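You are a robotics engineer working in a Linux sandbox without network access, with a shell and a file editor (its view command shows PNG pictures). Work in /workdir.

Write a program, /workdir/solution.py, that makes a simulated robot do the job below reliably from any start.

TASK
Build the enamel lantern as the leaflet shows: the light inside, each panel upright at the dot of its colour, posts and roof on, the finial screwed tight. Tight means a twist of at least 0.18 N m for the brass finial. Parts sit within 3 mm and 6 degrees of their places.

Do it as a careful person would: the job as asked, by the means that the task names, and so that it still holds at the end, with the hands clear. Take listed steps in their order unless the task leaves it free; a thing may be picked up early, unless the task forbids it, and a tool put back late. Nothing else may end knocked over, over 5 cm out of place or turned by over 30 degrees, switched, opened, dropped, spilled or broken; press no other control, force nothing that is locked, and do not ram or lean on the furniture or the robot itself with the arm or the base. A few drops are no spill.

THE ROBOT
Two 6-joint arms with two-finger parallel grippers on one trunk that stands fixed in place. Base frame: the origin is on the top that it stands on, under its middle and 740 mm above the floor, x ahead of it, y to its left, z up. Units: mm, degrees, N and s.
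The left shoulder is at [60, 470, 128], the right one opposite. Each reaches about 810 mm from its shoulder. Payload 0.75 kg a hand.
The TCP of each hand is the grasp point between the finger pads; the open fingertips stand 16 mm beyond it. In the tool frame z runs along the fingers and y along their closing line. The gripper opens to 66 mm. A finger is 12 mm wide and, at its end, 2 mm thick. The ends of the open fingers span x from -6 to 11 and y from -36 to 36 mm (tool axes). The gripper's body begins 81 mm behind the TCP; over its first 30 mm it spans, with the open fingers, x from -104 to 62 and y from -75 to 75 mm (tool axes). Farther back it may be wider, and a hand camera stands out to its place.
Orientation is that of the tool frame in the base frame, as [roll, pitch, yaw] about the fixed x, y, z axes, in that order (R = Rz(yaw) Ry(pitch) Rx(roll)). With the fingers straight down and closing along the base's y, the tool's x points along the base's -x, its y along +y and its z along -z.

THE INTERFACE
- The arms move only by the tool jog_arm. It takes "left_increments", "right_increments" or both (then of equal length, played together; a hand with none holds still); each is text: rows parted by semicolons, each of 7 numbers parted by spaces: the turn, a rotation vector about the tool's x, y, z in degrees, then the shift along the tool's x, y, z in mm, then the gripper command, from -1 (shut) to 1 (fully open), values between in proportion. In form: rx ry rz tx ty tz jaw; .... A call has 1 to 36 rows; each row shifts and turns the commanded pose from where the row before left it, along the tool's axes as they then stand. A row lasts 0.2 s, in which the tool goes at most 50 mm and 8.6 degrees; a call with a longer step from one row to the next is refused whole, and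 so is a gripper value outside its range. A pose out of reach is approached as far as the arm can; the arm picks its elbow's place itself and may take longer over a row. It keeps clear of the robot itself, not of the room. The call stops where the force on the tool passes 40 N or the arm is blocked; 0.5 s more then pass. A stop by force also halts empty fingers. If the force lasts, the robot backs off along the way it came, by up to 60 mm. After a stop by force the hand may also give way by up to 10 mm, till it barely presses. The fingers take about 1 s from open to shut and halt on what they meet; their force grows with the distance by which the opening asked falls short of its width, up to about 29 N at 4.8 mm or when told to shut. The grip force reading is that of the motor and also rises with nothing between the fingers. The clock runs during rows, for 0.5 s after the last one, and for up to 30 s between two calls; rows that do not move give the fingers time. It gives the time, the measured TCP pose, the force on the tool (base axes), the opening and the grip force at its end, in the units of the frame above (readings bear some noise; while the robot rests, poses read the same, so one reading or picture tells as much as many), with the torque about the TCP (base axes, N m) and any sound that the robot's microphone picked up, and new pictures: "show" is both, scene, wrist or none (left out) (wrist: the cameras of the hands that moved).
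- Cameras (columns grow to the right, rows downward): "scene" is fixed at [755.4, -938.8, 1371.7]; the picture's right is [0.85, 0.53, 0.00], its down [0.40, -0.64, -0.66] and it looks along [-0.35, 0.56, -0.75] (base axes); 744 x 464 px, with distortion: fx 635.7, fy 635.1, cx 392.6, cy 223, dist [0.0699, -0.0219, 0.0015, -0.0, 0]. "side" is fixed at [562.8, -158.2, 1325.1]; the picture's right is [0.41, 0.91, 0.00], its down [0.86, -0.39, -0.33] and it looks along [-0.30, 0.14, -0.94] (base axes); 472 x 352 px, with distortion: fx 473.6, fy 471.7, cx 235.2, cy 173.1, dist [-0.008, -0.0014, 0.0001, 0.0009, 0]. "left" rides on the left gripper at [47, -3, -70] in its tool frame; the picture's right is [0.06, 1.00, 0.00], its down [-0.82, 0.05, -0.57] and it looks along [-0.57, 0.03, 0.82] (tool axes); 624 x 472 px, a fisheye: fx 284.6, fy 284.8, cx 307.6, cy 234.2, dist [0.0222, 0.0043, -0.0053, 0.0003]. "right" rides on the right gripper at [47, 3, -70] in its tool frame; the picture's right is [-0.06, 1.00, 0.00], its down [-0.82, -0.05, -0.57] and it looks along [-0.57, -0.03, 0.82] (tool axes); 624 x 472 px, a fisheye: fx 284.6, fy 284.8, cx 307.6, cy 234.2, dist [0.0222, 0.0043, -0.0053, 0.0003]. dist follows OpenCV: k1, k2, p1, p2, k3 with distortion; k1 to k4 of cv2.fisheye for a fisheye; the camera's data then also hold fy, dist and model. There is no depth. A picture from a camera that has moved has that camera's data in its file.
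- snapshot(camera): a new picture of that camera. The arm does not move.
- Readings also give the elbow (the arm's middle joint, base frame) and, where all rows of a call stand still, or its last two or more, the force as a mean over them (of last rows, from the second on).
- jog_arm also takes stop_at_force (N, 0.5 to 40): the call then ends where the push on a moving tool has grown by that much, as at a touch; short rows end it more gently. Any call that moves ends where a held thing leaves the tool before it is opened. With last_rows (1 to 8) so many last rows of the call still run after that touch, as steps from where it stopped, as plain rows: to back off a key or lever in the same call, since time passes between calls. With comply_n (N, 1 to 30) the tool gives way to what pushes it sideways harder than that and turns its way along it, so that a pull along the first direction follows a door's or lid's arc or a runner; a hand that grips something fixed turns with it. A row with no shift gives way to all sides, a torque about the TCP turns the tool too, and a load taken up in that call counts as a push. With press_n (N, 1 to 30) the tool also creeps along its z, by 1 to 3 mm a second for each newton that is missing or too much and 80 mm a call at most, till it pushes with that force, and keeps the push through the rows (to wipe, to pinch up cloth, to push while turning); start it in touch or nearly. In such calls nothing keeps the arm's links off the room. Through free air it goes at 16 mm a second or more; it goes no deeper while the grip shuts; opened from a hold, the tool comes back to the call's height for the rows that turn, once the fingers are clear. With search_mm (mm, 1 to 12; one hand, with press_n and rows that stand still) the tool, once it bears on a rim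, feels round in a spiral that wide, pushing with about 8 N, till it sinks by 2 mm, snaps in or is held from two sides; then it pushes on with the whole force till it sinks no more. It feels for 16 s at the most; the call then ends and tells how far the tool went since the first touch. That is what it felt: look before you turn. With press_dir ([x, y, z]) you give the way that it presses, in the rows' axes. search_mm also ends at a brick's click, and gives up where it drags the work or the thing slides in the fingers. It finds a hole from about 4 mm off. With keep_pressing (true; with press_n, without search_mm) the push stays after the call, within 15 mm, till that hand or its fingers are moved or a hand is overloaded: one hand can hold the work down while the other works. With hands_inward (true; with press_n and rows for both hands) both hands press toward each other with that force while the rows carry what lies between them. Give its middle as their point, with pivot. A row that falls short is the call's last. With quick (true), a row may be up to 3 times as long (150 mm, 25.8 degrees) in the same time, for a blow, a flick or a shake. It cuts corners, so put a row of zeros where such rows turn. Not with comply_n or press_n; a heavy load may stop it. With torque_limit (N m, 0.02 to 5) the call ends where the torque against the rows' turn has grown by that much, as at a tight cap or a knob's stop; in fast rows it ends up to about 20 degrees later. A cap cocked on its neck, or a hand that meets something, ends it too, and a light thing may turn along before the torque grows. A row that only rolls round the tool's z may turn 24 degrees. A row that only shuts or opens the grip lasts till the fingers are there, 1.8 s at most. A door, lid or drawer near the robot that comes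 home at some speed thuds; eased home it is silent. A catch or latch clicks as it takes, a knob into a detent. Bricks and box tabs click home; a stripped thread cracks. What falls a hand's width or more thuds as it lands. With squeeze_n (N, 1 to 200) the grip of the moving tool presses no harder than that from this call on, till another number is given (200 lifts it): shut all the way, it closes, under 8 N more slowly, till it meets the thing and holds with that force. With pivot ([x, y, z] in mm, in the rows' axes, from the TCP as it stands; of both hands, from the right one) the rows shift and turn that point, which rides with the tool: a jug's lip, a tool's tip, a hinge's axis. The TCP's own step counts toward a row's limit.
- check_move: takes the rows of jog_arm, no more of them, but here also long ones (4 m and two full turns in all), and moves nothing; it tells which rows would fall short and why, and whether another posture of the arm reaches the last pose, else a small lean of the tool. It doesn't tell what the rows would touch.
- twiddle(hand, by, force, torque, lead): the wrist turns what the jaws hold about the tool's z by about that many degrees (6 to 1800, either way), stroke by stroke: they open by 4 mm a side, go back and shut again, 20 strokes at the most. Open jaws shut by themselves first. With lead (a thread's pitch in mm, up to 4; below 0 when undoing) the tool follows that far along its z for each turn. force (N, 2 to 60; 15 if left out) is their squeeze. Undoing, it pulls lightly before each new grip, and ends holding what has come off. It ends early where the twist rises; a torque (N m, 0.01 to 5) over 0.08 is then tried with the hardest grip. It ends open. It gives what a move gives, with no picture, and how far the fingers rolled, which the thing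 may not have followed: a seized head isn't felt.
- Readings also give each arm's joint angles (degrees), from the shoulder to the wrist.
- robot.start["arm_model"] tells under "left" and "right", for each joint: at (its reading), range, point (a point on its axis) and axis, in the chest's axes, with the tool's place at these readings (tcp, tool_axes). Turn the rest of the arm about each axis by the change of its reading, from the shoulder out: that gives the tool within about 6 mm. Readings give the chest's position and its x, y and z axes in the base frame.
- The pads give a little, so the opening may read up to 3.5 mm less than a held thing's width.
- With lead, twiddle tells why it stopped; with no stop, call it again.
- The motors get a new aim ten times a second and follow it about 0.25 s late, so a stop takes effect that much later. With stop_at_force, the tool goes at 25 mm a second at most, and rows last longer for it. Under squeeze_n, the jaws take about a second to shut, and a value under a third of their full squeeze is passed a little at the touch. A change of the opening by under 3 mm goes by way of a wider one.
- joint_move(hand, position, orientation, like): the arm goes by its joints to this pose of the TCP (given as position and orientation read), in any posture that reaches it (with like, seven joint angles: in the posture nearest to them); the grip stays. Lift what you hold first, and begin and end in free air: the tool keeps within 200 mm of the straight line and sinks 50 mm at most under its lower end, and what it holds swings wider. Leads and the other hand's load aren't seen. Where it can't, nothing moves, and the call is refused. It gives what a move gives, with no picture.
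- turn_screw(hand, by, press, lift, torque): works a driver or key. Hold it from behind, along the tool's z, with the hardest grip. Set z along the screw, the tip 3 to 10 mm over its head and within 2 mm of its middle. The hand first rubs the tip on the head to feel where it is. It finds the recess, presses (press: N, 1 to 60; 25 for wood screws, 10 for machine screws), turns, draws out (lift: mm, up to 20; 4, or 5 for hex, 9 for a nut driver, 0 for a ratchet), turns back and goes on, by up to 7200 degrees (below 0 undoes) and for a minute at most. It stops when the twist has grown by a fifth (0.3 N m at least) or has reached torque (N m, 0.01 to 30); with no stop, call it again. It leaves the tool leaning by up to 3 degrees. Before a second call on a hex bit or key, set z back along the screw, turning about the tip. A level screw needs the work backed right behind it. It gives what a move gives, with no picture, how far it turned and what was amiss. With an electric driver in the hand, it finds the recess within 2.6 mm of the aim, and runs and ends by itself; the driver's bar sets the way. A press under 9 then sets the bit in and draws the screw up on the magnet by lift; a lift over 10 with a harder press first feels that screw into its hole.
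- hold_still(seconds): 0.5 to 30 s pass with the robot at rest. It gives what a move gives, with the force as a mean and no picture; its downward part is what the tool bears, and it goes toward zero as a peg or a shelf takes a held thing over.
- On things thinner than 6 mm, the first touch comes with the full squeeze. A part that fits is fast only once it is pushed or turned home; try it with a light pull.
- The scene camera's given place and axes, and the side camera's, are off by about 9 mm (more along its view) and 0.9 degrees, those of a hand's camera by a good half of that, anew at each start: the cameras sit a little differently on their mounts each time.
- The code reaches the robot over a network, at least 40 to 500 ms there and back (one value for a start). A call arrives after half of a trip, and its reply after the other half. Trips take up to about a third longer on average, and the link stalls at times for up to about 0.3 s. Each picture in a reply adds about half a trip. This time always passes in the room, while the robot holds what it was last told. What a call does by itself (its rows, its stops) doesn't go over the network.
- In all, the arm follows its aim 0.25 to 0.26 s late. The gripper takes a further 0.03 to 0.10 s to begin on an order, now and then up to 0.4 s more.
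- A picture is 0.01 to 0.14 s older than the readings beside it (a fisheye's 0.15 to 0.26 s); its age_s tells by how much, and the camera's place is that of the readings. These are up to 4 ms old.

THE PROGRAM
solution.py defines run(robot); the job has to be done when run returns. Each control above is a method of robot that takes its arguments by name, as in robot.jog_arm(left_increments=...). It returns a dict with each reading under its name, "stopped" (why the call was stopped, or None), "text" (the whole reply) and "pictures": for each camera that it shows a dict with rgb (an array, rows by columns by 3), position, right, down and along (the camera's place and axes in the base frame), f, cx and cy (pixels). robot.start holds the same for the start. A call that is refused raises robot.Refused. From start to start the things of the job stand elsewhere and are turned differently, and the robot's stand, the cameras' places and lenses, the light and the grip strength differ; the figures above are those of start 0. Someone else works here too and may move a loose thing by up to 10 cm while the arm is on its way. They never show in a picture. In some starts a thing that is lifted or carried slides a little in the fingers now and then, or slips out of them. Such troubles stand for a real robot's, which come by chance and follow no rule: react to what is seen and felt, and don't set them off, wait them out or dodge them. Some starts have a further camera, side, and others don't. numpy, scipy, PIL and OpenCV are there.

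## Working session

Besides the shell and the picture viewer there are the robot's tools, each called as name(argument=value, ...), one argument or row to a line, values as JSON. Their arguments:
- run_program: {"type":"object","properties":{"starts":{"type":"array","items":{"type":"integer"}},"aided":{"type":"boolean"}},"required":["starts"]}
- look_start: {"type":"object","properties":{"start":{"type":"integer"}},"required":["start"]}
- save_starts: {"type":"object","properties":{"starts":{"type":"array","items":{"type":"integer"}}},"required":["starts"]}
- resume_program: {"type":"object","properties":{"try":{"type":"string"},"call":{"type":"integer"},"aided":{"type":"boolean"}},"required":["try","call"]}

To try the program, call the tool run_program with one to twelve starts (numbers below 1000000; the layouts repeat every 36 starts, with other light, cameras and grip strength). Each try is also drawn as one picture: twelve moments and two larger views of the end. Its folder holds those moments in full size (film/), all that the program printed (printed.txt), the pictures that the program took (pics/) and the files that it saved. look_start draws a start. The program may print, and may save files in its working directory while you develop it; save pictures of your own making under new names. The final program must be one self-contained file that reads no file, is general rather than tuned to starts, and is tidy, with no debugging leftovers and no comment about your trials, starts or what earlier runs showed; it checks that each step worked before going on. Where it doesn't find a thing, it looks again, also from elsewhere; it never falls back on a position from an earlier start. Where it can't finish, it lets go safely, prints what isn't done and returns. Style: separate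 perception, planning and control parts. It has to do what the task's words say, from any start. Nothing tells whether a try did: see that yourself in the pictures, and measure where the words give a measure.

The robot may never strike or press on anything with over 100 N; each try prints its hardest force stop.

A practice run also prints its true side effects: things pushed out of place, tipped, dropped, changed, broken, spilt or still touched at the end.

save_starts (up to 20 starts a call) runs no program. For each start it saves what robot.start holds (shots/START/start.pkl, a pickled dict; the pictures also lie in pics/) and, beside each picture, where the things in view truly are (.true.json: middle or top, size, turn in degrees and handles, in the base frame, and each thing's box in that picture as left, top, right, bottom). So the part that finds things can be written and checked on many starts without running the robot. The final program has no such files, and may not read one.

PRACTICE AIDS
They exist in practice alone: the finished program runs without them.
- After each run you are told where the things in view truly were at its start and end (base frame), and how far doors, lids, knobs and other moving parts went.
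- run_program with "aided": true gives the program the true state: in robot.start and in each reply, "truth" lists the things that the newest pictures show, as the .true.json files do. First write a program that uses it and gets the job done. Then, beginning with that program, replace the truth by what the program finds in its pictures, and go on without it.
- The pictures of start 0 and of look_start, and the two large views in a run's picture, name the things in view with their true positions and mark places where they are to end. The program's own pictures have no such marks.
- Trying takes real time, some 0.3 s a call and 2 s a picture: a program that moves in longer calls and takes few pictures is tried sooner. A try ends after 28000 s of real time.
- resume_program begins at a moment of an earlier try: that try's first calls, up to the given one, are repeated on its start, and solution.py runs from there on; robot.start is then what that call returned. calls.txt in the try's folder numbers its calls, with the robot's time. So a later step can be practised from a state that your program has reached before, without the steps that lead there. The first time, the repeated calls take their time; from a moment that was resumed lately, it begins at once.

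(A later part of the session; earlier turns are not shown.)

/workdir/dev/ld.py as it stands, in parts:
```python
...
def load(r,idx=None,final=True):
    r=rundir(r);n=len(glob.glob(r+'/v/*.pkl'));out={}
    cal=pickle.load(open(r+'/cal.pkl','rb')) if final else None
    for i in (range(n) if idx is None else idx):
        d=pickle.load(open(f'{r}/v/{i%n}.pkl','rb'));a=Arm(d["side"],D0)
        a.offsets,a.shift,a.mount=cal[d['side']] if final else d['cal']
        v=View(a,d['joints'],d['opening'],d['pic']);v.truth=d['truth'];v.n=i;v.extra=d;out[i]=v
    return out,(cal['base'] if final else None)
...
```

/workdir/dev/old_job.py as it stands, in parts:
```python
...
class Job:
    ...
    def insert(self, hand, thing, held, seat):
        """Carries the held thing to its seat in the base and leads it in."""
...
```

run_program(
  starts=[204,205,206,207,208,209,210,211,212,213,214,215],
)

```text
start 204: the program ran to its end; ended at 1331 s after 343 calls; force stops 0; side effects: none; picture: runs/058_start204/film.png
truly, at the start (base frame, mm): lantern base middle [260.0, 26.0, 94.0], turned 81.0 degrees; blue crane panel middle [207.0, -273.0, 67.0], turned 92.0 degrees; teal pine panel middle [128.0, -186.0, 67.0], turned 92.0 degrees; yellow blossom panel middle [57.0, -279.0, 67.0], turned 92.0 degrees; blue crane panel middle [53.0, -189.0, 67.0], turned 92.0 degrees; teal pine panel middle [203.0, -183.0, 67.0], turned 92.0 degrees; yellow blossom panel middle [132.0, -276.0, 67.0], turned 92.0 degrees; red lantern post middle [95.0, 195.0, 63.0], turned 90.0 degrees; red lantern post middle [95.0, 255.0, 63.0], turned 90.0 degrees; red lantern post middle [95.0, 315.0, 63.0], turned 90.0 degrees; red lantern post middle [40.0, 195.0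, 63.0], turned 90.0 degrees; red lantern post middle [40.0, 255.0, 63.0], turned 90.0 degrees; red lantern post middle [40.0, 315.0, 63.0], turned 90.0 degrees; cream ring light middle [270.0, -326.0, 26.0], turned -135.0 degrees; green lantern roof middle [220.0, 255.0, 34.0], turned 90.0 degrees; brass finial middle [331.0, -126.0, 20.0], turned 22.0 degrees
truly, at the end (base frame, mm): lantern base middle [260.0, 25.0, 94.0], turned 81.0 degrees; blue crane panel middle [239.0, 78.0, 75.0], turned -160.0 degrees; teal pine panel middle [203.0, 35.0, 75.0], turned -99.0 degrees; yellow blossom panel middle [224.0, -20.0, 75.0], turned 141.0 degrees; blue crane panel middle [280.0, -28.0, 75.0], turned -159.0 degrees; teal pine panel middle [316.0, 16.0, 75.0], turned 81.0 degrees; yellow blossom panel middle [296.0, 69.0, 75.0], turned 141.0 degrees; red lantern post middle [321.0, 49.0, 83.0], turned 142.0 degrees; red lantern post middle [249.0, -40.0, 83.0], turned -100.0 degrees; red lantern post middle [311.0, -16.0, 83.0], turned 155.0 degrees; red lantern post middle [271.0, 90.0, 82.0], turned -85.0 degrees; red lantern post middle [209.0, 66.0, 83.0], turned -174.0 degrees; cream ring light middle [259.0, 26.0, 37.0], turned 136.0 degrees; green lantern roof middle [260.0, 26.0, 151.0], turned -99.0 degrees; brass finial middle [260.0, 25.0, 194.0], turned 135.0 degrees; post peg board middle [160.0, 255.0, 13.0], turned 90.0 degrees
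The lantern is built; its finial took a twist of 0.28 N m.

start 205: the program ran to its end; ended at 1479 s after 367 calls; force stops 0; side effects: none; picture: runs/058_start205/film.png
truly, at the start (base frame, mm): lantern base middle [155.0, 5.0, 94.0], turned 90.0 degrees; blue crane panel middle [200.0, -280.0, 67.0], turned 90.0 degrees; teal pine panel middle [125.0, -190.0, 67.0], turned 90.0 degrees; yellow blossom panel middle [50.0, -280.0, 67.0], turned 90.0 degrees; blue crane panel middle [50.0, -190.0, 67.0], turned 90.0 degrees; teal pine panel middle [200.0, -190.0, 67.0], turned 90.0 degrees; yellow blossom panel middle [125.0, -280.0, 67.0], turned 90.0 degrees; red lantern post middle [95.0, 195.0, 63.0], turned 90.0 degrees; red lantern post middle [95.0, 255.0, 63.0], turned 90.0 degrees; red lantern post middle [95.0, 315.0, 63.0], turned 90.0 degrees; red lantern post middle [40.0, 195.0, 63.0], turned 90.0 degrees; red lantern post middle [40.0, 255.0, 63.0], turned 90.0 degrees; red lantern post middle [40.0, 315.0, 63.0], turned 90.0 degrees; cream ring light middle [328.0, -293.0, 24.0], turned 90.0 degrees; green lantern roof middle [245.0, 259.0, 34.0], turned 144.0 degrees; brass finial middle [285.0, -105.0, 20.0], turned 35.0 degrees
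truly, at the end (base frame, mm): lantern base middle [155.0, 4.0, 94.0], turned 90.0 degrees; blue crane panel middle [127.0, 55.0, 75.0], turned -150.0 degrees; teal pine panel middle [98.0, 5.0, 75.0], turned 90.0 degrees; yellow blossom panel middle [127.0, -45.0, 75.0], turned -30.0 degrees; blue crane panel middle [184.0, -45.0, 75.0], turned 29.0 degrees; teal pine panel middle [212.0, 3.0, 75.0], turned 90.0 degrees; yellow blossom panel middle [185.0, 53.0, 75.0], turned 150.0 degrees; red lantern post middle [155.0, -62.0, 83.0], turned 60.0 degrees; red lantern post middle [98.0, -29.0, 83.0], turned 105.0 degrees; red lantern post middle [98.0, 37.0, 83.0], turned 165.0 degrees; red lantern post middle [212.0, -29.0, 83.0], turned 150.0 degrees; red lantern post middle [212.0, 37.0, 83.0], turned -133.0 degrees; red lantern post middle [155.0, 70.0, 82.0], turned -61.0 degrees; cream ring light middle [155.0, 5.0, 37.0], turned 104.0 degrees; green lantern roof middle [155.0, 4.0, 151.0], turned -90.0 degrees; brass finial middle [155.0, 4.0, 194.0], turned -19.0 degrees
The lantern is built; its finial took a twist of 0.28 N m.

start 206: the program ran to its end; ended at 1368 s after 373 calls; force stops 0; side effects: none; picture: runs/058_start206/film.png
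truly, at the start (base frame, mm): lantern base middle [173.0, -2.0, 94.0], turned 91.0 degrees; blue crane panel middle [203.0, -271.0, 67.0], turned 91.0 degrees; teal pine panel middle [126.0, -182.0, 67.0], turned 91.0 degrees; yellow blossom panel middle [53.0, -274.0, 67.0], turned 91.0 degrees; blue crane panel middle [51.0, -184.0, 67.0], turned 91.0 degrees; teal pine panel middle [201.0, -181.0, 67.0], turned 91.0 degrees; yellow blossom panel middle [128.0, -272.0, 67.0], turned 91.0 degrees; red lantern post middle [95.0, 195.0, 63.0], turned 90.0 degrees; red lantern post middle [95.0, 255.0, 63.0], turned 90.0 degrees; red lantern post middle [95.0, 315.0, 63.0], turned 90.0 degrees; red lantern post middle [40.0, 195.0, 63.0], turned 90.0 degrees; red lantern post middle [40.0, 255.0, 63.0], turned 90.0 degrees; red lantern post middle [40.0, 315.0, 63.0], turned 90.0 degrees; cream ring light middle [297.0, -259.0, 29.0], turned 124.0 degrees; green lantern roof middle [244.0, 261.0, 34.0], turned -13.0 degrees; brass finial middle [337.0, -106.0, 13.0], turned -45.0 degrees
truly, at the end (base frame, mm): lantern base middle [173.0, -2.0, 94.0], turned 91.0 degrees; blue crane panel middle [144.0, 47.0, 75.0], turned -148.0 degrees; teal pine panel middle [116.0, -2.0, 75.0], turned 91.0 degrees; yellow blossom panel middle [145.0, -52.0, 75.0], turned -29.0 degrees; blue crane panel middle [202.0, -51.0, 75.0], turned 31.0 degrees; teal pine panel middle [230.0, -2.0, 75.0], turned 91.0 degrees; yellow blossom panel middle [202.0, 48.0, 75.0], turned 150.0 degrees; red lantern post middle [174.0, -67.0, 82.0], turned 62.0 degrees; red lantern post middle [117.0, -36.0, 83.0], turned -15.0 degrees; red lantern post middle [115.0, 31.0, 82.0], turned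 -178.0 degrees; red lantern post middle [231.0, -34.0, 82.0], turned 154.0 degrees; red lantern post middle [230.0, 32.0, 82.0], turned -135.0 degrees; red lantern post middle [172.0, 64.0, 83.0], turned -134.0 degrees; cream ring light middle [173.0, -1.0, 37.0], turned -2.0 degrees; green lantern roof middle [173.0, -2.0, 151.0], turned 91.0 degrees; brass finial middle [173.0, -2.0, 194.0], turned 175.0 degrees
Trying again: the finial is not where it was.
The lantern is built; its finial took a twist of 0.30 N m.

start 207: the program ran to its end; ended at 1633 s after 412 calls; force stops 0; side effects: none; picture: runs/058_start207/film.png
truly, at the start (base frame, mm): lantern base middle [168.0, -11.0, 94.0], turned 91.0 degrees; blue crane panel middle [204.0, -280.0, 67.0], turned 89.0 degrees; teal pine panel middle [130.0, -189.0, 67.0], turned 89.0 degrees; yellow blossom panel middle [54.0, -277.0, 67.0], turned 89.0 degrees; blue crane panel middle [55.0, -187.0, 67.0], turned 89.0 degrees; teal pine panel middle [205.0, -190.0, 67.0], turned 89.0 degrees; yellow blossom panel middle [129.0, -279.0, 67.0], turned 89.0 degrees; red lantern post middle [95.0, 195.0, 63.0], turned 90.0 degrees; red lantern post middle [95.0, 255.0, 63.0], turned 90.0 degrees; red lantern post middle [95.0, 315.0, 63.0], turned 90.0 degrees; red lantern post middle [40.0, 195.0, 63.0], turned 90.0 degrees; red lantern post middle [40.0, 255.0, 63.0], turned 90.0 degrees; red lantern post middle [40.0, 315.0, 63.0], turned 90.0 degrees; cream ring light middle [303.0, -304.0, 29.0], turned -142.0 degrees; green lantern roof middle [257.0, 245.0, 34.0], turned 121.0 degrees; brass finial middle [314.0, -101.0, 20.0], turned 9.0 degrees
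truly, at the end (base frame, mm): lantern base middle [168.0, -11.0, 94.0], turned 91.0 degrees; blue crane panel middle [139.0, 38.0, 75.0], turned -149.0 degrees; teal pine panel middle [111.0, -10.0, 75.0], turned 91.0 degrees; yellow blossom panel middle [140.0, -60.0, 75.0], turned -29.0 degrees; blue crane panel middle [197.0, -60.0, 75.0], turned -149.0 degrees; teal pine panel middle [225.0, -10.0, 75.0], turned 91.0 degrees; yellow blossom panel middle [196.0, 39.0, 75.0], turned 151.0 degrees; red lantern post middle [226.0, -43.0, 83.0], turned 106.0 degrees; red lantern post middle [112.0, -44.0, 82.0], turned -134.0 degrees; red lantern post middle [111.0, 21.0, 83.0], turned -180.0 degrees; red lantern post middle [169.0, -76.0, 83.0], turned -120.0 degrees; red lantern post middle [225.0, 23.0, 82.0], turned -134.0 degrees; red lantern post middle [167.0, 55.0, 83.0], turned -44.0 degrees; cream ring light middle [168.0, -10.0, 37.0], turned 126.0 degrees; green lantern roof middle [168.0, -10.0, 151.0], turned -149.0 degrees; brass finial middle [168.0, -11.0, 194.0], turned -15.0 degrees
The lantern is built; its finial took a twist of 0.31 N m.

start 208: the program ran to its end; ended at 1411 s after 362 calls; force stops 0; side effects: none; picture: runs/058_start208/film.png
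truly, at the start (base frame, mm): lantern base middle [180.0, -25.0, 94.0], turned 86.0 degrees; blue crane panel middle [200.0, -280.0, 67.0], turned 90.0 degrees; teal pine panel middle [125.0, -190.0, 67.0], turned 90.0 degrees; yellow blossom panel middle [50.0, -280.0, 67.0], turned 90.0 degrees; blue crane panel middle [50.0, -190.0, 67.0], turned 90.0 degrees; teal pine panel middle [200.0, -190.0, 67.0], turned 90.0 degrees; yellow blossom panel middle [125.0, -280.0, 67.0], turned 90.0 degrees; red lantern post middle [95.0, 195.0, 63.0], turned 90.0 degrees; red lantern post middle [95.0, 255.0, 63.0], turned 90.0 degrees; red lantern post middle [95.0, 315.0, 63.0], turned 90.0 degrees; red lantern post middle [40.0, 195.0, 63.0], turned 90.0 degrees; red lantern post middle [40.0, 255.0, 63.0], turned 90.0 degrees; red lantern post middle [40.0, 315.0, 63.0], turned 90.0 degrees; cream ring light middle [265.0, -357.0, 19.0], turned 168.0 degrees; green lantern roof middle [239.0, 251.0, 34.0], turned 81.0 degrees; brass finial middle [337.0, -192.0, 20.0], turned 16.0 degrees
truly, at the end (base frame, mm): lantern base middle [180.0, -25.0, 94.0], turned 86.0 degrees; blue crane panel middle [154.0, 26.0, 75.0], turned -154.0 degrees; teal pine panel middle [123.0, -22.0, 75.0], turned 86.0 degrees; yellow blossom panel middle [148.0, -71.0, 75.0], turned -34.0 degrees; blue crane panel middle [205.0, -76.0, 75.0], turned 26.0 degrees; teal pine panel middle [236.0, -28.0, 75.0], turned 86.0 degrees; yellow blossom panel middle [211.0, 23.0, 75.0], turned 147.0 degrees; red lantern post middle [175.0, -91.0, 82.0], turned -165.0 degrees; red lantern post middle [239.0, 4.0, 83.0], turned -156.0 degrees; red lantern post middle [125.0, 12.0, 83.0], turned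 175.0 degrees; red lantern post middle [235.0, -61.0, 83.0], turned 174.0 degrees; red lantern post middle [121.0, -54.0, 83.0], turned -155.0 degrees; red lantern post middle [184.0, 41.0, 82.0], turned -49.0 degrees; cream ring light middle [180.0, -24.0, 37.0], turned 56.0 degrees; green lantern roof middle [179.0, -26.0, 151.0], turned -155.0 degrees; brass finial middle [180.0, -25.0, 194.0], turned 22.0 degrees
The lantern is built; its finial took a twist of 0.31 N m.

start 209: the program ran to its end; ended at 1363 s after 364 calls; force stops 0; side effects: none; picture: runs/058_start209/film.png
truly, at the start (base frame, mm): lantern base middle [234.0, -4.0, 94.0], turned 24.0 degrees; blue crane panel middle [208.0, -270.0, 67.0], turned 91.0 degrees; teal pine panel middle [132.0, -182.0, 67.0], turned 91.0 degrees; yellow blossom panel middle [58.0, -273.0, 67.0], turned 91.0 degrees; blue crane panel middle [57.0, -183.0, 67.0], turned 91.0 degrees; teal pine panel middle [207.0, -180.0, 67.0], turned 91.0 degrees; yellow blossom panel middle [133.0, -272.0, 67.0], turned 91.0 degrees; red lantern post middle [95.0, 195.0, 63.0], turned 90.0 degrees; red lantern post middle [95.0, 255.0, 63.0], turned 90.0 degrees; red lantern post middle [95.0, 315.0, 63.0], turned 90.0 degrees; red lantern post middle [40.0, 195.0, 63.0], turned 90.0 degrees; red lantern post middle [40.0, 255.0, 63.0], turned 90.0 degrees; red lantern post middle [40.0, 315.0, 63.0], turned 90.0 degrees; cream ring light middle [308.0, -301.0, 29.0], turned 12.0 degrees; green lantern roof middle [242.0, 249.0, 34.0], turned -147.0 degrees; brass finial middle [347.0, -186.0, 14.0], turned 99.0 degrees
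truly, at the end (base frame, mm): lantern base middle [234.0, -4.0, 94.0], turned 24.0 degrees; blue crane panel middle [268.0, 42.0, 75.0], turned 144.0 degrees; teal pine panel middle [258.0, -56.0, 75.0], turned -157.0 degrees; yellow blossom panel middle [178.0, 2.0, 75.0], turned 84.0 degrees; blue crane panel middle [201.0, -50.0, 75.0], turned -36.0 degrees; teal pine panel middle [210.0, 48.0, 75.0], turned -156.0 degrees; yellow blossom panel middle [291.0, -11.0, 75.0], turned 84.0 degrees; red lantern post middle [227.0, -69.0, 83.0], turned 53.0 degrees; red lantern post middle [173.0, -31.0, 83.0], turned 9.0 degrees; red lantern post middle [181.0, 35.0, 82.0], turned 174.0 degrees; red lantern post middle [287.0, -43.0, 83.0], turned 159.0 degrees; red lantern post middle [294.0, 23.0, 83.0], turned -112.0 degrees; red lantern post middle [241.0, 62.0, 83.0], turned -52.0 degrees; cream ring light middle [234.0, -4.0, 37.0], turned -33.0 degrees; green lantern roof middle [233.0, -4.0, 151.0], turned -37.0 degrees; brass finial middle [234.0, -4.0, 194.0], turned -157.0 degrees
The lantern is built; its finial took a twist of 0.27 N m.

start 210: the program ran to its end; ended at 1510 s after 392 calls; force stops 0; side effects: none; picture: runs/058_start210/film.png
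truly, at the start (base frame, mm): lantern base middle [246.0, 19.0, 94.0], turned -84.0 degrees; blue crane panel middle [200.0, -280.0, 67.0], turned 90.0 degrees; teal pine panel middle [125.0, -190.0, 67.0], turned 90.0 degrees; yellow blossom panel middle [50.0, -280.0, 67.0], turned 90.0 degrees; blue crane panel middle [50.0, -190.0, 67.0], turned 90.0 degrees; teal pine panel middle [200.0, -190.0, 67.0], turned 90.0 degrees; yellow blossom panel middle [125.0, -280.0, 67.0], turned 90.0 degrees; red lantern post middle [95.0, 195.0, 63.0], turned 90.0 degrees; red lantern post middle [95.0, 255.0, 63.0], turned 90.0 degrees; red lantern post middle [95.0, 315.0, 63.0], turned 90.0 degrees; red lantern post middle [40.0, 195.0, 63.0], turned 90.0 degrees; red lantern post middle [40.0, 255.0, 63.0], turned 90.0 degrees; red lantern post middle [40.0, 315.0, 63.0], turned 90.0 degrees; cream ring light middle [273.0, -280.0, 29.0], turned 90.0 degrees; green lantern roof middle [220.0, 255.0, 34.0], turned 90.0 degrees; brass finial middle [297.0, -124.0, 20.0], turned -106.0 degrees
truly, at the end (base frame, mm): lantern base middle [246.0, 19.0, 94.0], turned -85.0 degrees; blue crane panel middle [213.0, 65.0, 75.0], turned -144.0 degrees; teal pine panel middle [189.0, 14.0, 75.0], turned -85.0 degrees; yellow blossom panel middle [221.0, -33.0, 75.0], turned -25.0 degrees; blue crane panel middle [279.0, -28.0, 75.0], turned 36.0 degrees; teal pine panel middle [302.0, 25.0, 75.0], turned 95.0 degrees; yellow blossom panel middle [269.0, 71.0, 75.0], turned 156.0 degrees; red lantern post middle [305.0, -9.0, 83.0], turned -39.0 degrees; red lantern post middle [192.0, -19.0, 83.0], turned -144.0 degrees; red lantern post middle [185.0, 47.0, 83.0], turned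 -175.0 degrees; red lantern post middle [252.0, -47.0, 83.0], turned -114.0 degrees; red lantern post middle [299.0, 57.0, 82.0], turned -100.0 degrees; red lantern post middle [240.0, 85.0, 83.0], turned -40.0 degrees; cream ring light middle [246.0, 20.0, 37.0], turned -58.0 degrees; green lantern roof middle [246.0, 18.0, 151.0], turned -144.0 degrees; brass finial middle [246.0, 19.0, 194.0], turned 179.0 degrees
Trying again: the finial is not where it was.
The lantern is built; its finial took a twist of 0.28 N m.

start 211: the program ran to its end; ended at 1277 s after 329 calls; force stops 0; side effects: none; picture: runs/058_start211/film.png
truly, at the start (base frame, mm): lantern base middle [163.0, -27.0, 94.0], turned 93.0 degrees; blue crane panel middle [200.0, -280.0, 67.0], turned 90.0 degrees; teal pine panel middle [125.0, -190.0, 67.0], turned 90.0 degrees; yellow blossom panel middle [50.0, -280.0, 67.0], turned 90.0 degrees; blue crane panel middle [50.0, -190.0, 67.0], turned 90.0 degrees; teal pine panel middle [200.0, -190.0, 67.0], turned 90.0 degrees; yellow blossom panel middle [125.0, -280.0, 67.0], turned 90.0 degrees; red lantern post middle [95.0, 195.0, 63.0], turned 90.0 degrees; red lantern post middle [95.0, 255.0, 63.0], turned 90.0 degrees; red lantern post middle [95.0, 315.0, 63.0], turned 90.0 degrees; red lantern post middle [40.0, 195.0, 63.0], turned 90.0 degrees; red lantern post middle [40.0, 255.0, 63.0], turned 90.0 degrees; red lantern post middle [40.0, 315.0, 63.0], turned 90.0 degrees; cream ring light middle [313.0, -344.0, 24.0], turned -42.0 degrees; green lantern roof middle [246.0, 235.0, 34.0], turned 150.0 degrees; brass finial middle [303.0, -187.0, 30.0], turned -87.0 degrees
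truly, at the end (base frame, mm): lantern base middle [162.0, -27.0, 94.0], turned 93.0 degrees; blue crane panel middle [132.0, 21.0, 75.0], turned -147.0 degrees; teal pine panel middle [106.0, -30.0, 75.0], turned 93.0 degrees; yellow blossom panel middle [136.0, -78.0, 75.0], turned -27.0 degrees; blue crane panel middle [193.0, -75.0, 75.0], turned 33.0 degrees; teal pine panel middle [219.0, -23.0, 75.0], turned 93.0 degrees; yellow blossom panel middle [188.0, 24.0, 75.0], turned 153.0 degrees; red lantern post middle [221.0, -57.0, 82.0], turned -26.0 degrees; red lantern post middle [107.0, -63.0, 82.0], turned -147.0 degrees; red lantern post middle [103.0, 3.0, 82.0], turned 168.0 degrees; red lantern post middle [166.0, -93.0, 83.0], turned -116.0 degrees; red lantern post middle [218.0, 9.0, 83.0], turned -132.0 degrees; red lantern post middle [159.0, 39.0, 83.0], turned -132.0 degrees; cream ring light middle [162.0, -26.0, 37.0], turned -135.0 degrees; green lantern roof middle [162.0, -27.0, 151.0], turned -87.0 degrees; brass finial middle [162.0, -27.0, 194.0], turned -95.0 degrees
The lantern is built; its finial took a twist of 0.37 N m.

start 212: the program ran to its end; ended at 1468 s after 412 calls; force stops 0; side effects: none; picture: runs/058_start212/film.png
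truly, at the start (base frame, mm): lantern base middle [222.0, -18.0, 94.0], turned 7.0 degrees; blue crane panel middle [200.0, -280.0, 67.0], turned 90.0 degrees; teal pine panel middle [125.0, -190.0, 67.0], turned 90.0 degrees; yellow blossom panel middle [50.0, -280.0, 67.0], turned 90.0 degrees; blue crane panel middle [50.0, -190.0, 67.0], turned 90.0 degrees; teal pine panel middle [200.0, -190.0, 67.0], turned 90.0 degrees; yellow blossom panel middle [125.0, -280.0, 67.0], turned 90.0 degrees; red lantern post middle [95.0, 195.0, 63.0], turned 90.0 degrees; red lantern post middle [95.0, 255.0, 63.0], turned 90.0 degrees; red lantern post middle [95.0, 315.0, 63.0], turned 90.0 degrees; red lantern post middle [40.0, 195.0, 63.0], turned 90.0 degrees; red lantern post middle [40.0, 255.0, 63.0], turned 90.0 degrees; red lantern post middle [40.0, 315.0, 63.0], turned 90.0 degrees; cream ring light middle [338.0, -329.0, 19.0], turned -98.0 degrees; green lantern roof middle [233.0, 267.0, 34.0], turned 178.0 degrees; brass finial middle [283.0, -119.0, 13.0], turned 175.0 degrees
truly, at the end (base frame, mm): lantern base middle [222.0, -18.0, 94.0], turned 6.0 degrees; blue crane panel middle [268.0, 17.0, 75.0], turned 127.0 degrees; teal pine panel middle [229.0, -75.0, 75.0], turned -173.0 degrees; yellow blossom panel middle [275.0, -41.0, 75.0], turned -114.0 degrees; blue crane panel middle [176.0, -53.0, 75.0], turned -54.0 degrees; teal pine panel middle [216.0, 39.0, 75.0], turned -174.0 degrees; yellow blossom panel middle [170.0, 4.0, 75.0], turned -113.0 degrees; red lantern post middle [288.0, -10.0, 83.0], turned 7.0 degrees; red lantern post middle [196.0, -78.0, 83.0], turned 37.0 degrees; red lantern post middle [157.0, -25.0, 82.0],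 turned -159.0 degrees; red lantern post middle [262.0, -71.0, 83.0], turned 158.0 degrees; red lantern post middle [248.0, 42.0, 83.0], turned -98.0 degrees; red lantern post middle [183.0, 35.0, 83.0], turned -98.0 degrees; cream ring light middle [222.0, -18.0, 37.0], turned -126.0 degrees; green lantern roof middle [223.0, -19.0, 151.0], turned 7.0 degrees; brass finial middle [222.0, -18.0, 194.0], turned -17.0 degrees
The lantern is built; its finial took a twist of 0.29 N m.

start 213: the program ran to its end; ended at 1174 s after 312 calls; force stops 0; side effects: none; picture: runs/058_start213/film.png
truly, at the start (base frame, mm): lantern base middle [180.0, -12.0, 94.0], turned 83.0 degrees; blue crane panel middle [200.0, -280.0, 67.0], turned 90.0 degrees; teal pine panel middle [125.0, -190.0, 67.0], turned 90.0 degrees; yellow blossom panel middle [50.0, -280.0, 67.0], turned 90.0 degrees; blue crane panel middle [50.0, -190.0, 67.0], turned 90.0 degrees; teal pine panel middle [200.0, -190.0, 67.0], turned 90.0 degrees; yellow blossom panel middle [125.0, -280.0, 67.0], turned 90.0 degrees; red lantern post middle [95.0, 195.0, 63.0], turned 90.0 degrees; red lantern post middle [95.0, 255.0, 63.0], turned 90.0 degrees; red lantern post middle [95.0, 315.0, 63.0], turned 90.0 degrees; red lantern post middle [40.0, 195.0, 63.0], turned 90.0 degrees; red lantern post middle [40.0, 255.0, 63.0], turned 90.0 degrees; red lantern post middle [40.0, 315.0, 63.0], turned 90.0 degrees; cream ring light middle [333.0, -339.0, 19.0], turned 153.0 degrees; green lantern roof middle [256.0, 254.0, 34.0], turned 49.0 degrees; brass finial middle [346.0, -183.0, 20.0], turned 175.0 degrees
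truly, at the end (base frame, mm): lantern base middle [180.0, -12.0, 94.0], turned 81.0 degrees; blue crane panel middle [159.0, 42.0, 75.0], turned -159.0 degrees; teal pine panel middle [123.0, -3.0, 75.0], turned 81.0 degrees; yellow blossom panel middle [143.0, -57.0, 75.0], turned -39.0 degrees; blue crane panel middle [200.0, -66.0, 75.0], turned 21.0 degrees; teal pine panel middle [236.0, -21.0, 75.0], turned 81.0 degrees; yellow blossom panel middle [215.0, 33.0, 75.0], turned 141.0 degrees; red lantern post middle [170.0, -77.0, 83.0], turned 51.0 degrees; red lantern post middle [118.0, -36.0, 82.0], turned 6.0 degrees; red lantern post middle [128.0, 29.0, 83.0], turned 156.0 degrees; red lantern post middle [231.0, -53.0, 82.0], turned 141.0 degrees; red lantern post middle [241.0, 12.0, 82.0], turned -117.0 degrees; red lantern post middle [190.0, 53.0, 82.0], turned -54.0 degrees; cream ring light middle [180.0, -12.0, 37.0], turned 127.0 degrees; green lantern roof middle [179.0, -12.0, 151.0], turned 141.0 degrees; brass finial middle [180.0, -12.0, 194.0], turned -174.0 degrees
The lantern is built; its finial took a twist of 0.34 N m.

start 214: the program ran to its end; ended at 1346 s after 338 calls; force stops 0; side effects: none; picture: runs/058_start214/film.png
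truly, at the start (base frame, mm): lantern base middle [174.0, 5.0, 94.0], turned 95.0 degrees; blue crane panel middle [202.0, -269.0, 67.0], turned 88.0 degrees; teal pine panel middle [130.0, -176.0, 67.0], turned 88.0 degrees; yellow blossom panel middle [52.0, -264.0, 67.0], turned 88.0 degrees; blue crane panel middle [55.0, -174.0, 67.0], turned 88.0 degrees; teal pine panel middle [205.0, -179.0, 67.0], turned 88.0 degrees; yellow blossom panel middle [127.0, -266.0, 67.0], turned 88.0 degrees; red lantern post middle [95.0, 195.0, 63.0], turned 90.0 degrees; red lantern post middle [95.0, 255.0, 63.0], turned 90.0 degrees; red lantern post middle [95.0, 315.0, 63.0], turned 90.0 degrees; red lantern post middle [40.0, 195.0, 63.0], turned 90.0 degrees; red lantern post middle [40.0, 255.0, 63.0], turned 90.0 degrees; red lantern post middle [40.0, 315.0, 63.0], turned 90.0 degrees; cream ring light middle [325.0, -277.0, 24.0], turned 11.0 degrees; green lantern roof middle [233.0, 227.0, 34.0], turned -168.0 degrees; brass finial middle [337.0, -91.0, 20.0], turned -69.0 degrees
truly, at the end (base frame, mm): lantern base middle [174.0, 5.0, 94.0], turned 96.0 degrees; blue crane panel middle [140.0, 51.0, 75.0], turned -144.0 degrees; teal pine panel middle [117.0, -1.0, 75.0], turned 96.0 degrees; yellow blossom panel middle [151.0, -47.0, 75.0], turned -24.0 degrees; blue crane panel middle [207.0, -40.0, 75.0], turned 36.0 degrees; teal pine panel middle [231.0, 10.0, 75.0], turned 96.0 degrees; yellow blossom panel middle [198.0, 57.0, 75.0], turned 156.0 degrees; red lantern post middle [180.0, -61.0, 83.0], turned 65.0 degrees; red lantern post middle [120.0, -33.0, 83.0], turned -129.0 degrees; red lantern post middle [113.0, 33.0, 82.0], turned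 170.0 degrees; red lantern post middle [234.0, -22.0, 82.0], turned 155.0 degrees; red lantern post middle [227.0, 44.0, 83.0], turned -99.0 degrees; red lantern post middle [167.0, 71.0, 83.0], turned -130.0 degrees; cream ring light middle [174.0, 6.0, 37.0], turned 14.0 degrees; green lantern roof middle [174.0, 5.0, 151.0], turned -24.0 degrees; brass finial middle [174.0, 5.0, 194.0], turned -66.0 degrees
The lantern is built; its finial took a twist of 0.28 N m.

start 215: the program ran to its end; ended at 1201 s after 324 calls; force stops 0; side effects: none; picture: runs/058_start215/film.png
truly, at the start (base frame, mm): lantern base middle [167.0, -32.0, 94.0], turned 91.0 degrees; blue crane panel middle [200.0, -280.0, 67.0], turned 90.0 degrees; teal pine panel middle [125.0, -190.0, 67.0], turned 90.0 degrees; yellow blossom panel middle [50.0, -280.0, 67.0], turned 90.0 degrees; blue crane panel middle [50.0, -190.0, 67.0], turned 90.0 degrees; teal pine panel middle [200.0, -190.0, 67.0], turned 90.0 degrees; yellow blossom panel middle [125.0, -280.0, 67.0], turned 90.0 degrees; red lantern post middle [95.0, 195.0, 63.0], turned 90.0 degrees; red lantern post middle [95.0, 255.0, 63.0], turned 90.0 degrees; red lantern post middle [95.0, 315.0, 63.0], turned 90.0 degrees; red lantern post middle [40.0, 195.0, 63.0], turned 90.0 degrees; red lantern post middle [40.0, 255.0, 63.0], turned 90.0 degrees; red lantern post middle [40.0, 315.0, 63.0], turned 90.0 degrees; cream ring light middle [247.0, -345.0, 23.0], turned -11.0 degrees; green lantern roof middle [213.0, 290.0, 34.0], turned 179.0 degrees; brass finial middle [328.0, -120.0, 13.0], turned 142.0 degrees
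truly, at the end (base frame, mm): lantern base middle [167.0, -31.0, 94.0], turned 91.0 degrees; blue crane panel middle [137.0, 17.0, 75.0], turned -149.0 degrees; teal pine panel middle [110.0, -32.0, 75.0], turned 91.0 degrees; yellow blossom panel middle [140.0, -82.0, 75.0], turned -29.0 degrees; blue crane panel middle [197.0, -80.0, 75.0], turned 32.0 degrees; teal pine panel middle [225.0, -31.0, 75.0], turned 91.0 degrees; yellow blossom panel middle [195.0, 18.0, 75.0], turned 151.0 degrees; red lantern post middle [225.0, -63.0, 82.0], turned -29.0 degrees; red lantern post middle [111.0, -66.0, 82.0], turned 2.0 degrees; red lantern post middle [109.0, 0.0, 82.0], turned 166.0 degrees; red lantern post middle [169.0, -98.0, 83.0], turned -120.0 degrees; red lantern post middle [223.0, 3.0, 83.0], turned -131.0 degrees; red lantern post middle [166.0, 34.0, 82.0], turned -134.0 degrees; green lantern roof middle [168.0, -32.0, 151.0], turned -89.0 degrees; brass finial middle [167.0, -31.0, 194.0], turned 152.0 degrees; post peg board middle [160.0, 255.0, 13.0], turned 90.0 degrees
The lantern is built; its finial took a twist of 0.40 N m.
```

```bash
cd /workdir; cmp solution.py runs/058_start204/solution.py && echo same; python3 - <<'E'
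from PIL import Image, ImageDraw
import glob,os,json,sys,numpy as np
sys.path.insert(0,'dev')
B={204:(260,25),205:(155,4),206:(173,-2),207:(168,-11),208:(180,-25),209:(234,-4),210:(246,19),211:(162,-27),212:(222,-18),213:(180,-12),214:(174,5),215:(167,-31)}
def crop(f,p,size=300,r=120):
    d=json.load(open(f[:-3]+'json'));q=np.array(p,float)-d['position'];x,y,z=(q@np.array(d[k]) for k in('right','down','along'))
    a=np.arctan2(np.hypot(x,y),z);u=d['cx']+d['f']*a*x/np.hypot(x,y);v=d['cy']+d['f']*a*y/np.hypot(x,y);h=r/np.linalg.norm(q)*d['f']
    return Image.open(f).convert('RGB').crop((int(u-h),int(v-h),int(u+h),int(v+h))).resize((size,size),Image.BICUBIC).point(lambda t:255*(t/255)**.7)
W=Image.new('RGB',(1800,1200))
for i,(s,b) in enumerate(B.items()):
    fs=sorted(glob.glob(f'runs/058_start{s}/pics/*_left.png')+glob.glob(f'runs/058_start{s}/pics/*_right.png'),key=lambda f:int(os.path.basename(f).split('_')[0]))
    for k,f in enumerate((fs[-5],fs[-2])):
        im=crop(f,(*b,80));ImageDraw.Draw(im).text((3,3),f'{s} '+os.path.basename(f));W.paste(im,((2*i+k)%6*300,(2*i+k)//6*300))
W.save('pics/m.png')
W=Image.new('RGB',(1800,600))
fs=sorted(glob.glob('runs/058_start204/pics/*_left.png')+glob.glob('runs/058_start204/pics/*_right.png'),key=lambda f:int(os.path.basename(f).split('_')[0]))
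for k,f in enumerate(fs[-6:]): W.paste(crop(f,(260,25,80)),(k*300,0))
for k,s in enumerate((206,210)):
    fl=sorted(glob.glob(f'runs/058_start{s}/film/*.png'));print([os.path.basename(f) for f in fl])
    for j,f in enumerate((fl[0],fl[-4],fl[-3])):
        im=Image.open(f).convert('RGB');im=im.resize((480,300)).crop((90,0,390,300));ImageDraw.Draw(im).text((3,3),f'{s} '+os.path.basename(f));W.paste(im,((3*k+j)*300,300))
W.save('pics/m2.png')
E
grep -nE "#.*(start [0-9]|trial|earlier run|batch|debug|TODO)|\b(pickle|breakpoint)\b|[^_]open\(" solution.py; sed -n 1,8p solution.py
```

```text
same
['00_0s.png', '01_44s.png', '02_87s.png', '03_145s.png', '04_222s.png', '05_319s.png', '06_406s.png', '07_565s.png', '08_790s.png', '09_984s.png', '10_1180s.png', '11_1368s.png']
['00_0s.png', '01_41s.png', '02_86s.png', '03_169s.png', '04_256s.png', '05_366s.png', '06_507s.png', '07_701s.png', '08_914s.png', '09_1126s.png', '10_1322s.png', '11_1510s.png']
"""Builds the enamel lantern with two arms, guided by their hand cameras.

The file has five parts: geometry, models (of the robot and of the kit), perception, planning and
control; the job at the end ties them together.  Units are mm, degrees, N and s.  A pose is a 4 x 4
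matrix, and a twist is six numbers: a rotation vector, then a shift.
"""
import contextlib
import itertools
```

View /workdir/pics/m.png

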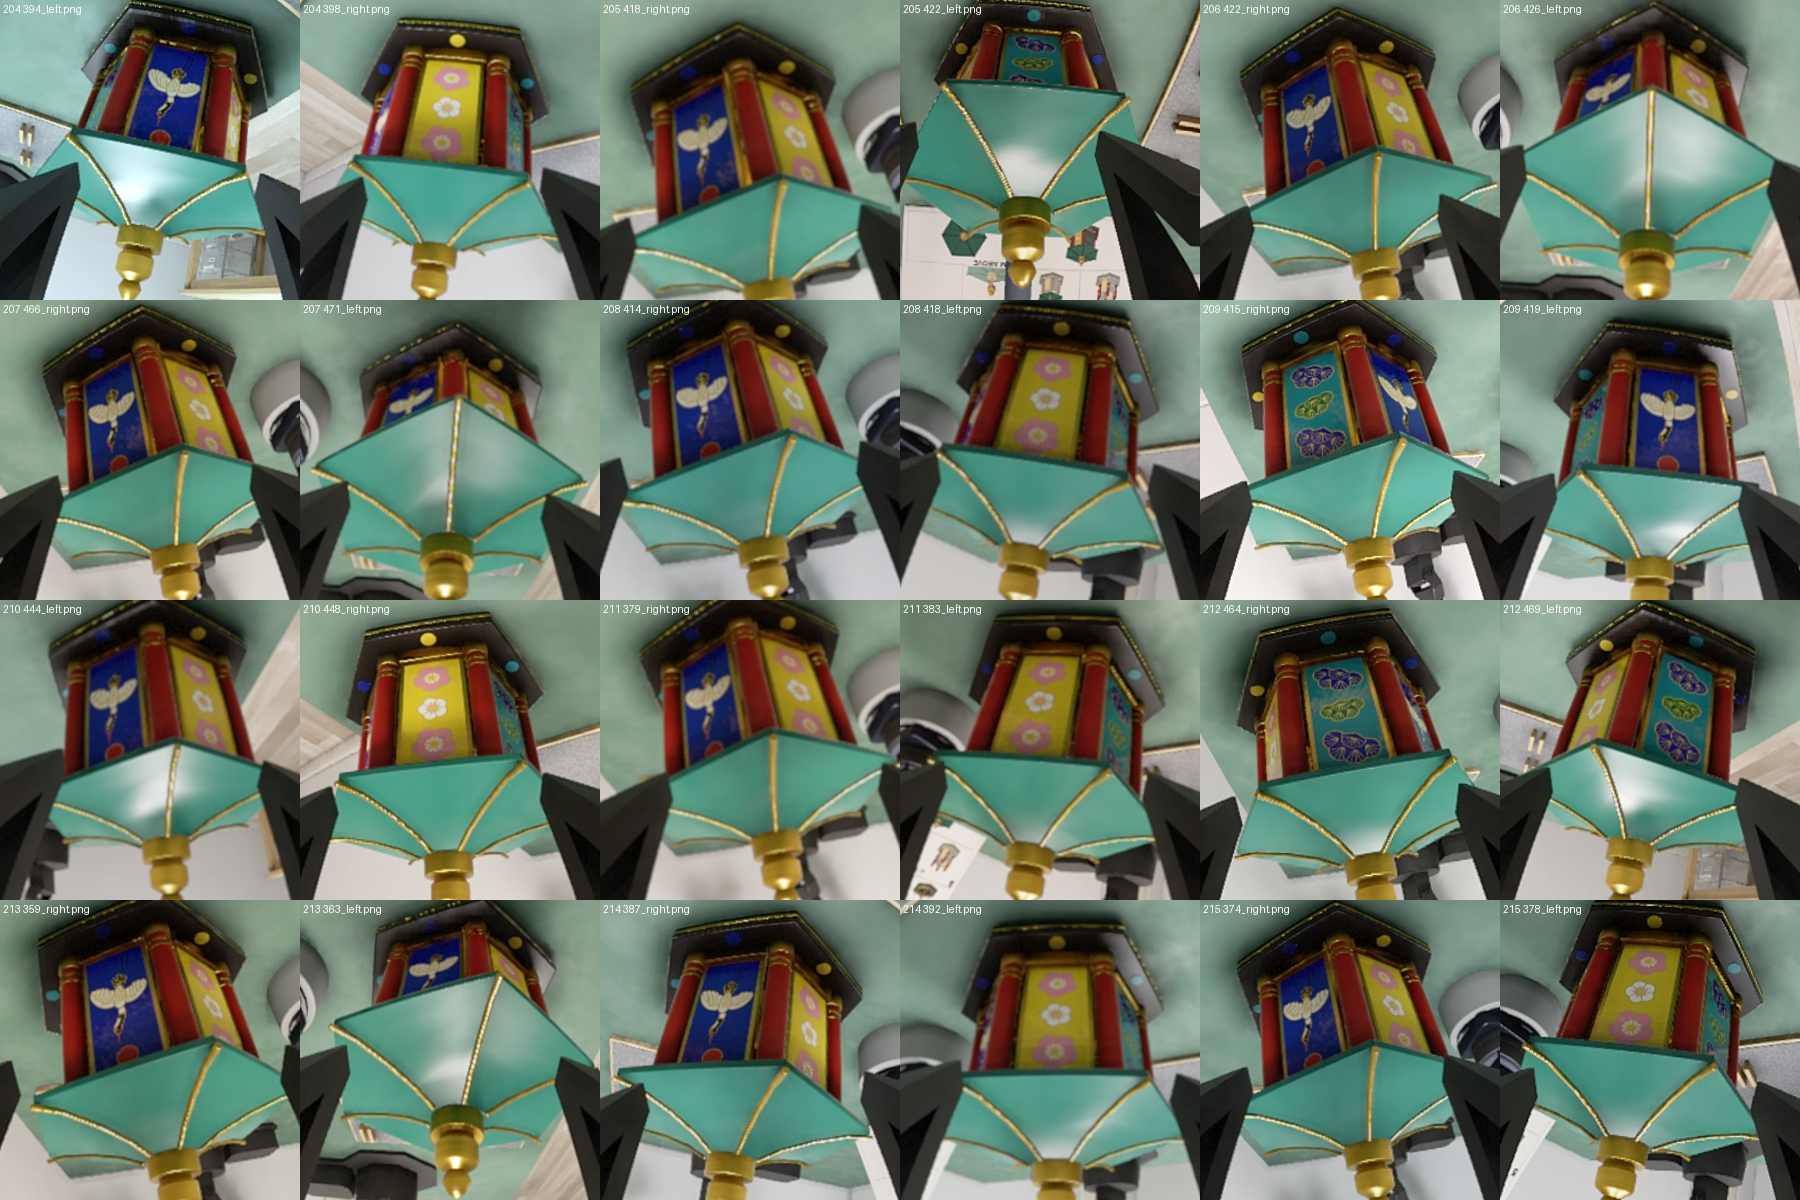

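View /workdir/pics/m2.png

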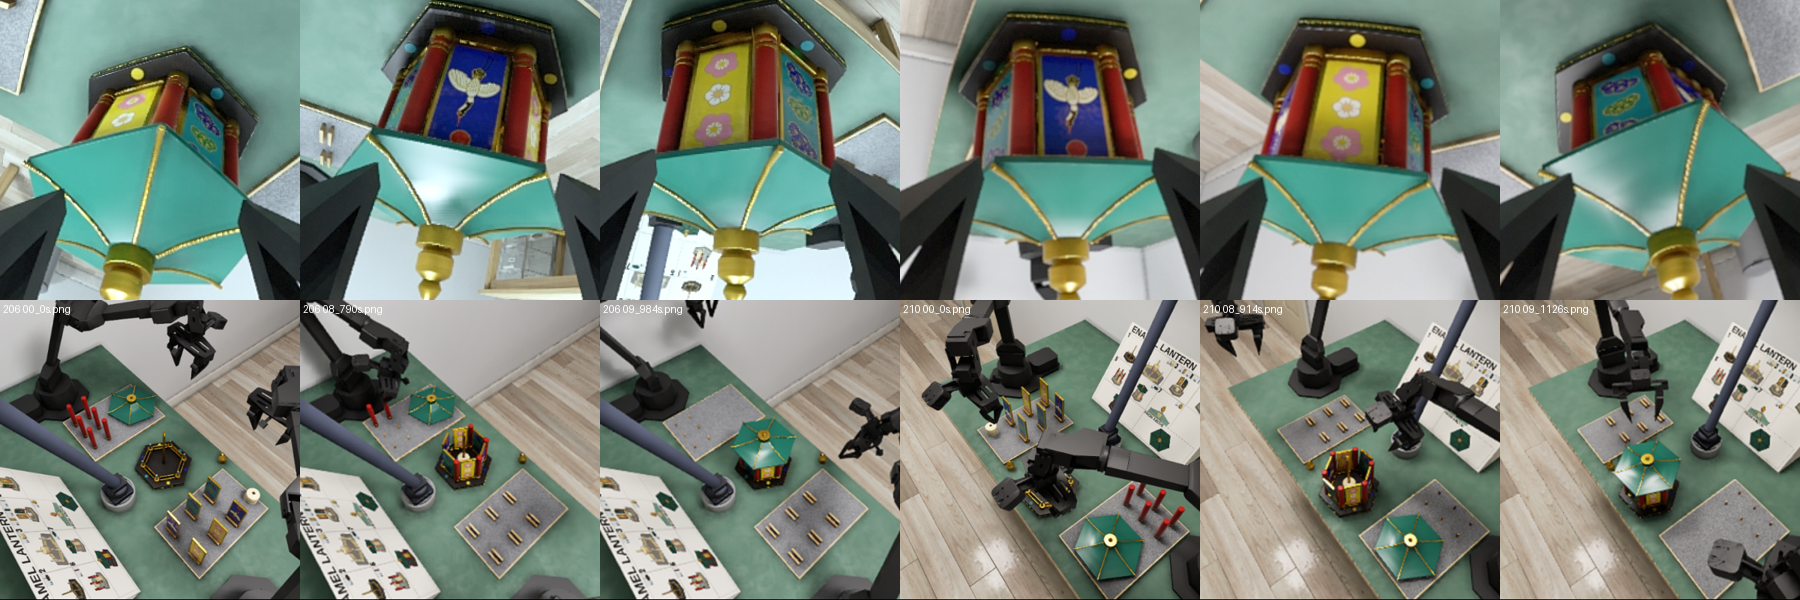

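```bash
cd /workdir; python3 - <<'E'
from PIL import Image, ImageDraw
import glob,os,json,numpy as np
W=Image.new('RGB',(1820,3*200+240))
for r,(s,p) in enumerate(((206,(337,-106)),(210,(297,-124)))):
    fs=sorted(glob.glob(f'runs/058_start{s}/pics/*_left.png')+glob.glob(f'runs/058_start{s}/pics/*_right.png'),key=lambda f:int(os.path.basename(f).split('_')[0]))
    near=[f for f in fs[150:] if (lambda q:q[2]<190 and np.hypot(q[0]-p[0],q[1]-p[1])<190)(json.load(open(f[:-3]+'json'))['position'])]
    print(s,[os.path.basename(f)[:-4] for f in near])
    for k,f in enumerate(near[:7 if r else 14]):
        im=Image.open(f).convert('RGB').resize((260,197));ImageDraw.Draw(im).text((3,3),f'{s} '+os.path.basename(f));W.paste(im,(k%7*260,(2*r+k//7)*200))
fl=sorted(glob.glob('runs/058_start215/film/*.png'))
for k,f in enumerate(fl[4:8]): W.paste(Image.open(f).convert('RGB').resize((384,240)),(k*390,600))
W.save('pics/m.png')
E
```

```text
206 ['308_right', '309_right', '310_right', '313_right', '317_right', '318_right', '319_right', '320_right', '321_right', '325_right', '328_right', '330_right', '338_right', '341_right', '343_right', '352_right', '355_right']
210 ['345_right', '346_right', '347_right', '349_right', '353_right', '354_right', '358_right', '359_right', '361_right', '364_right']
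```

View /workdir/pics/m.png

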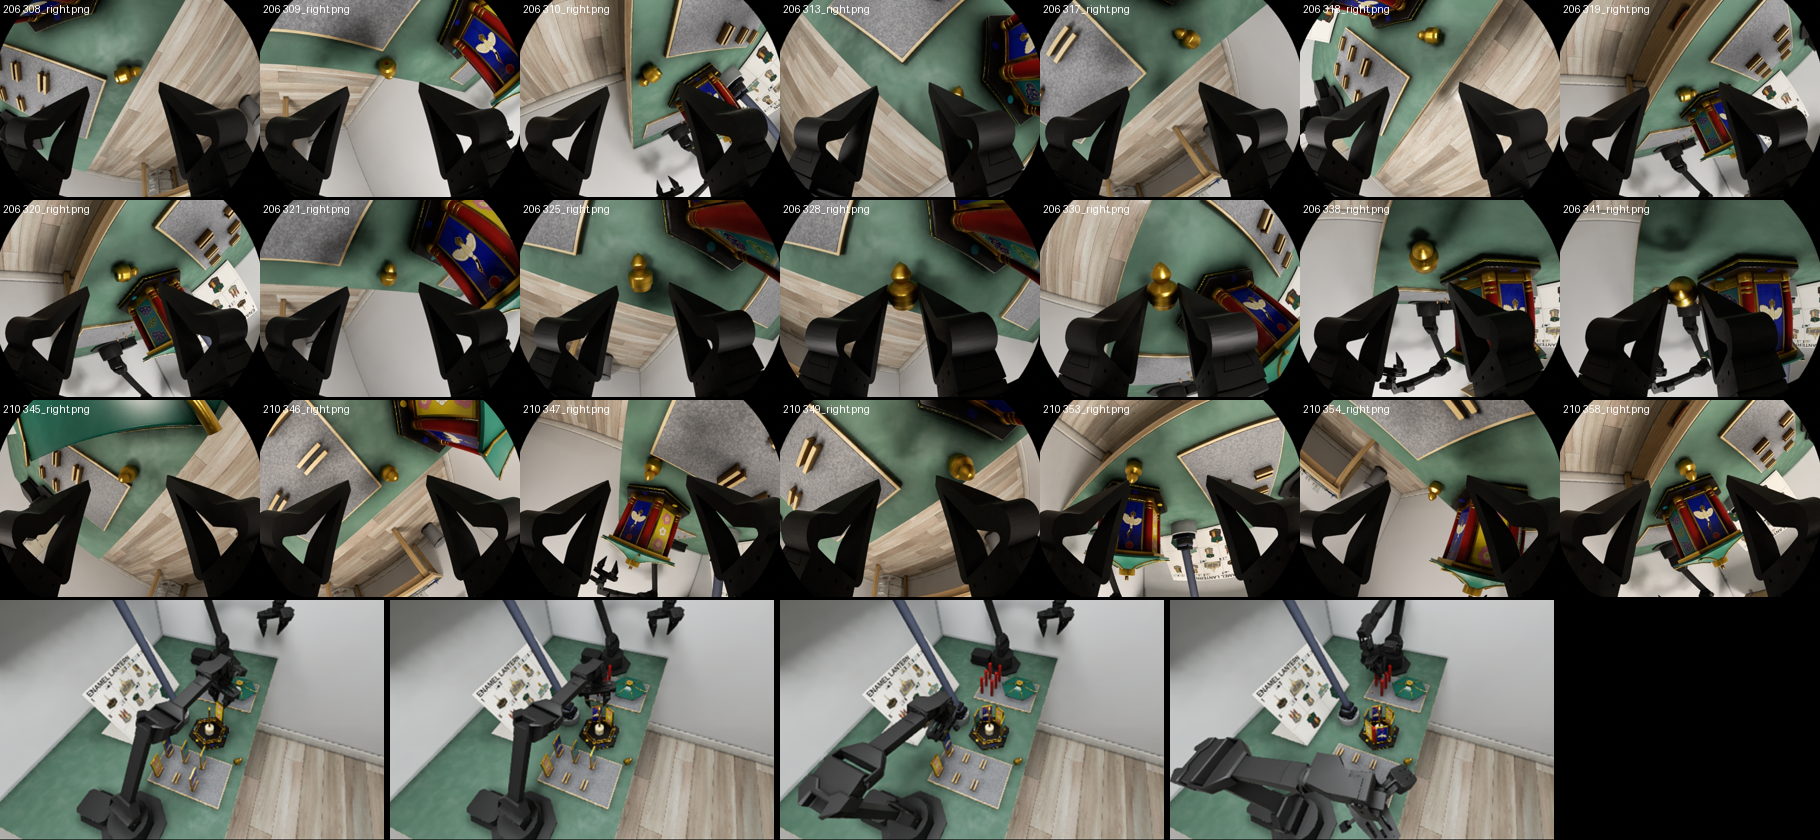

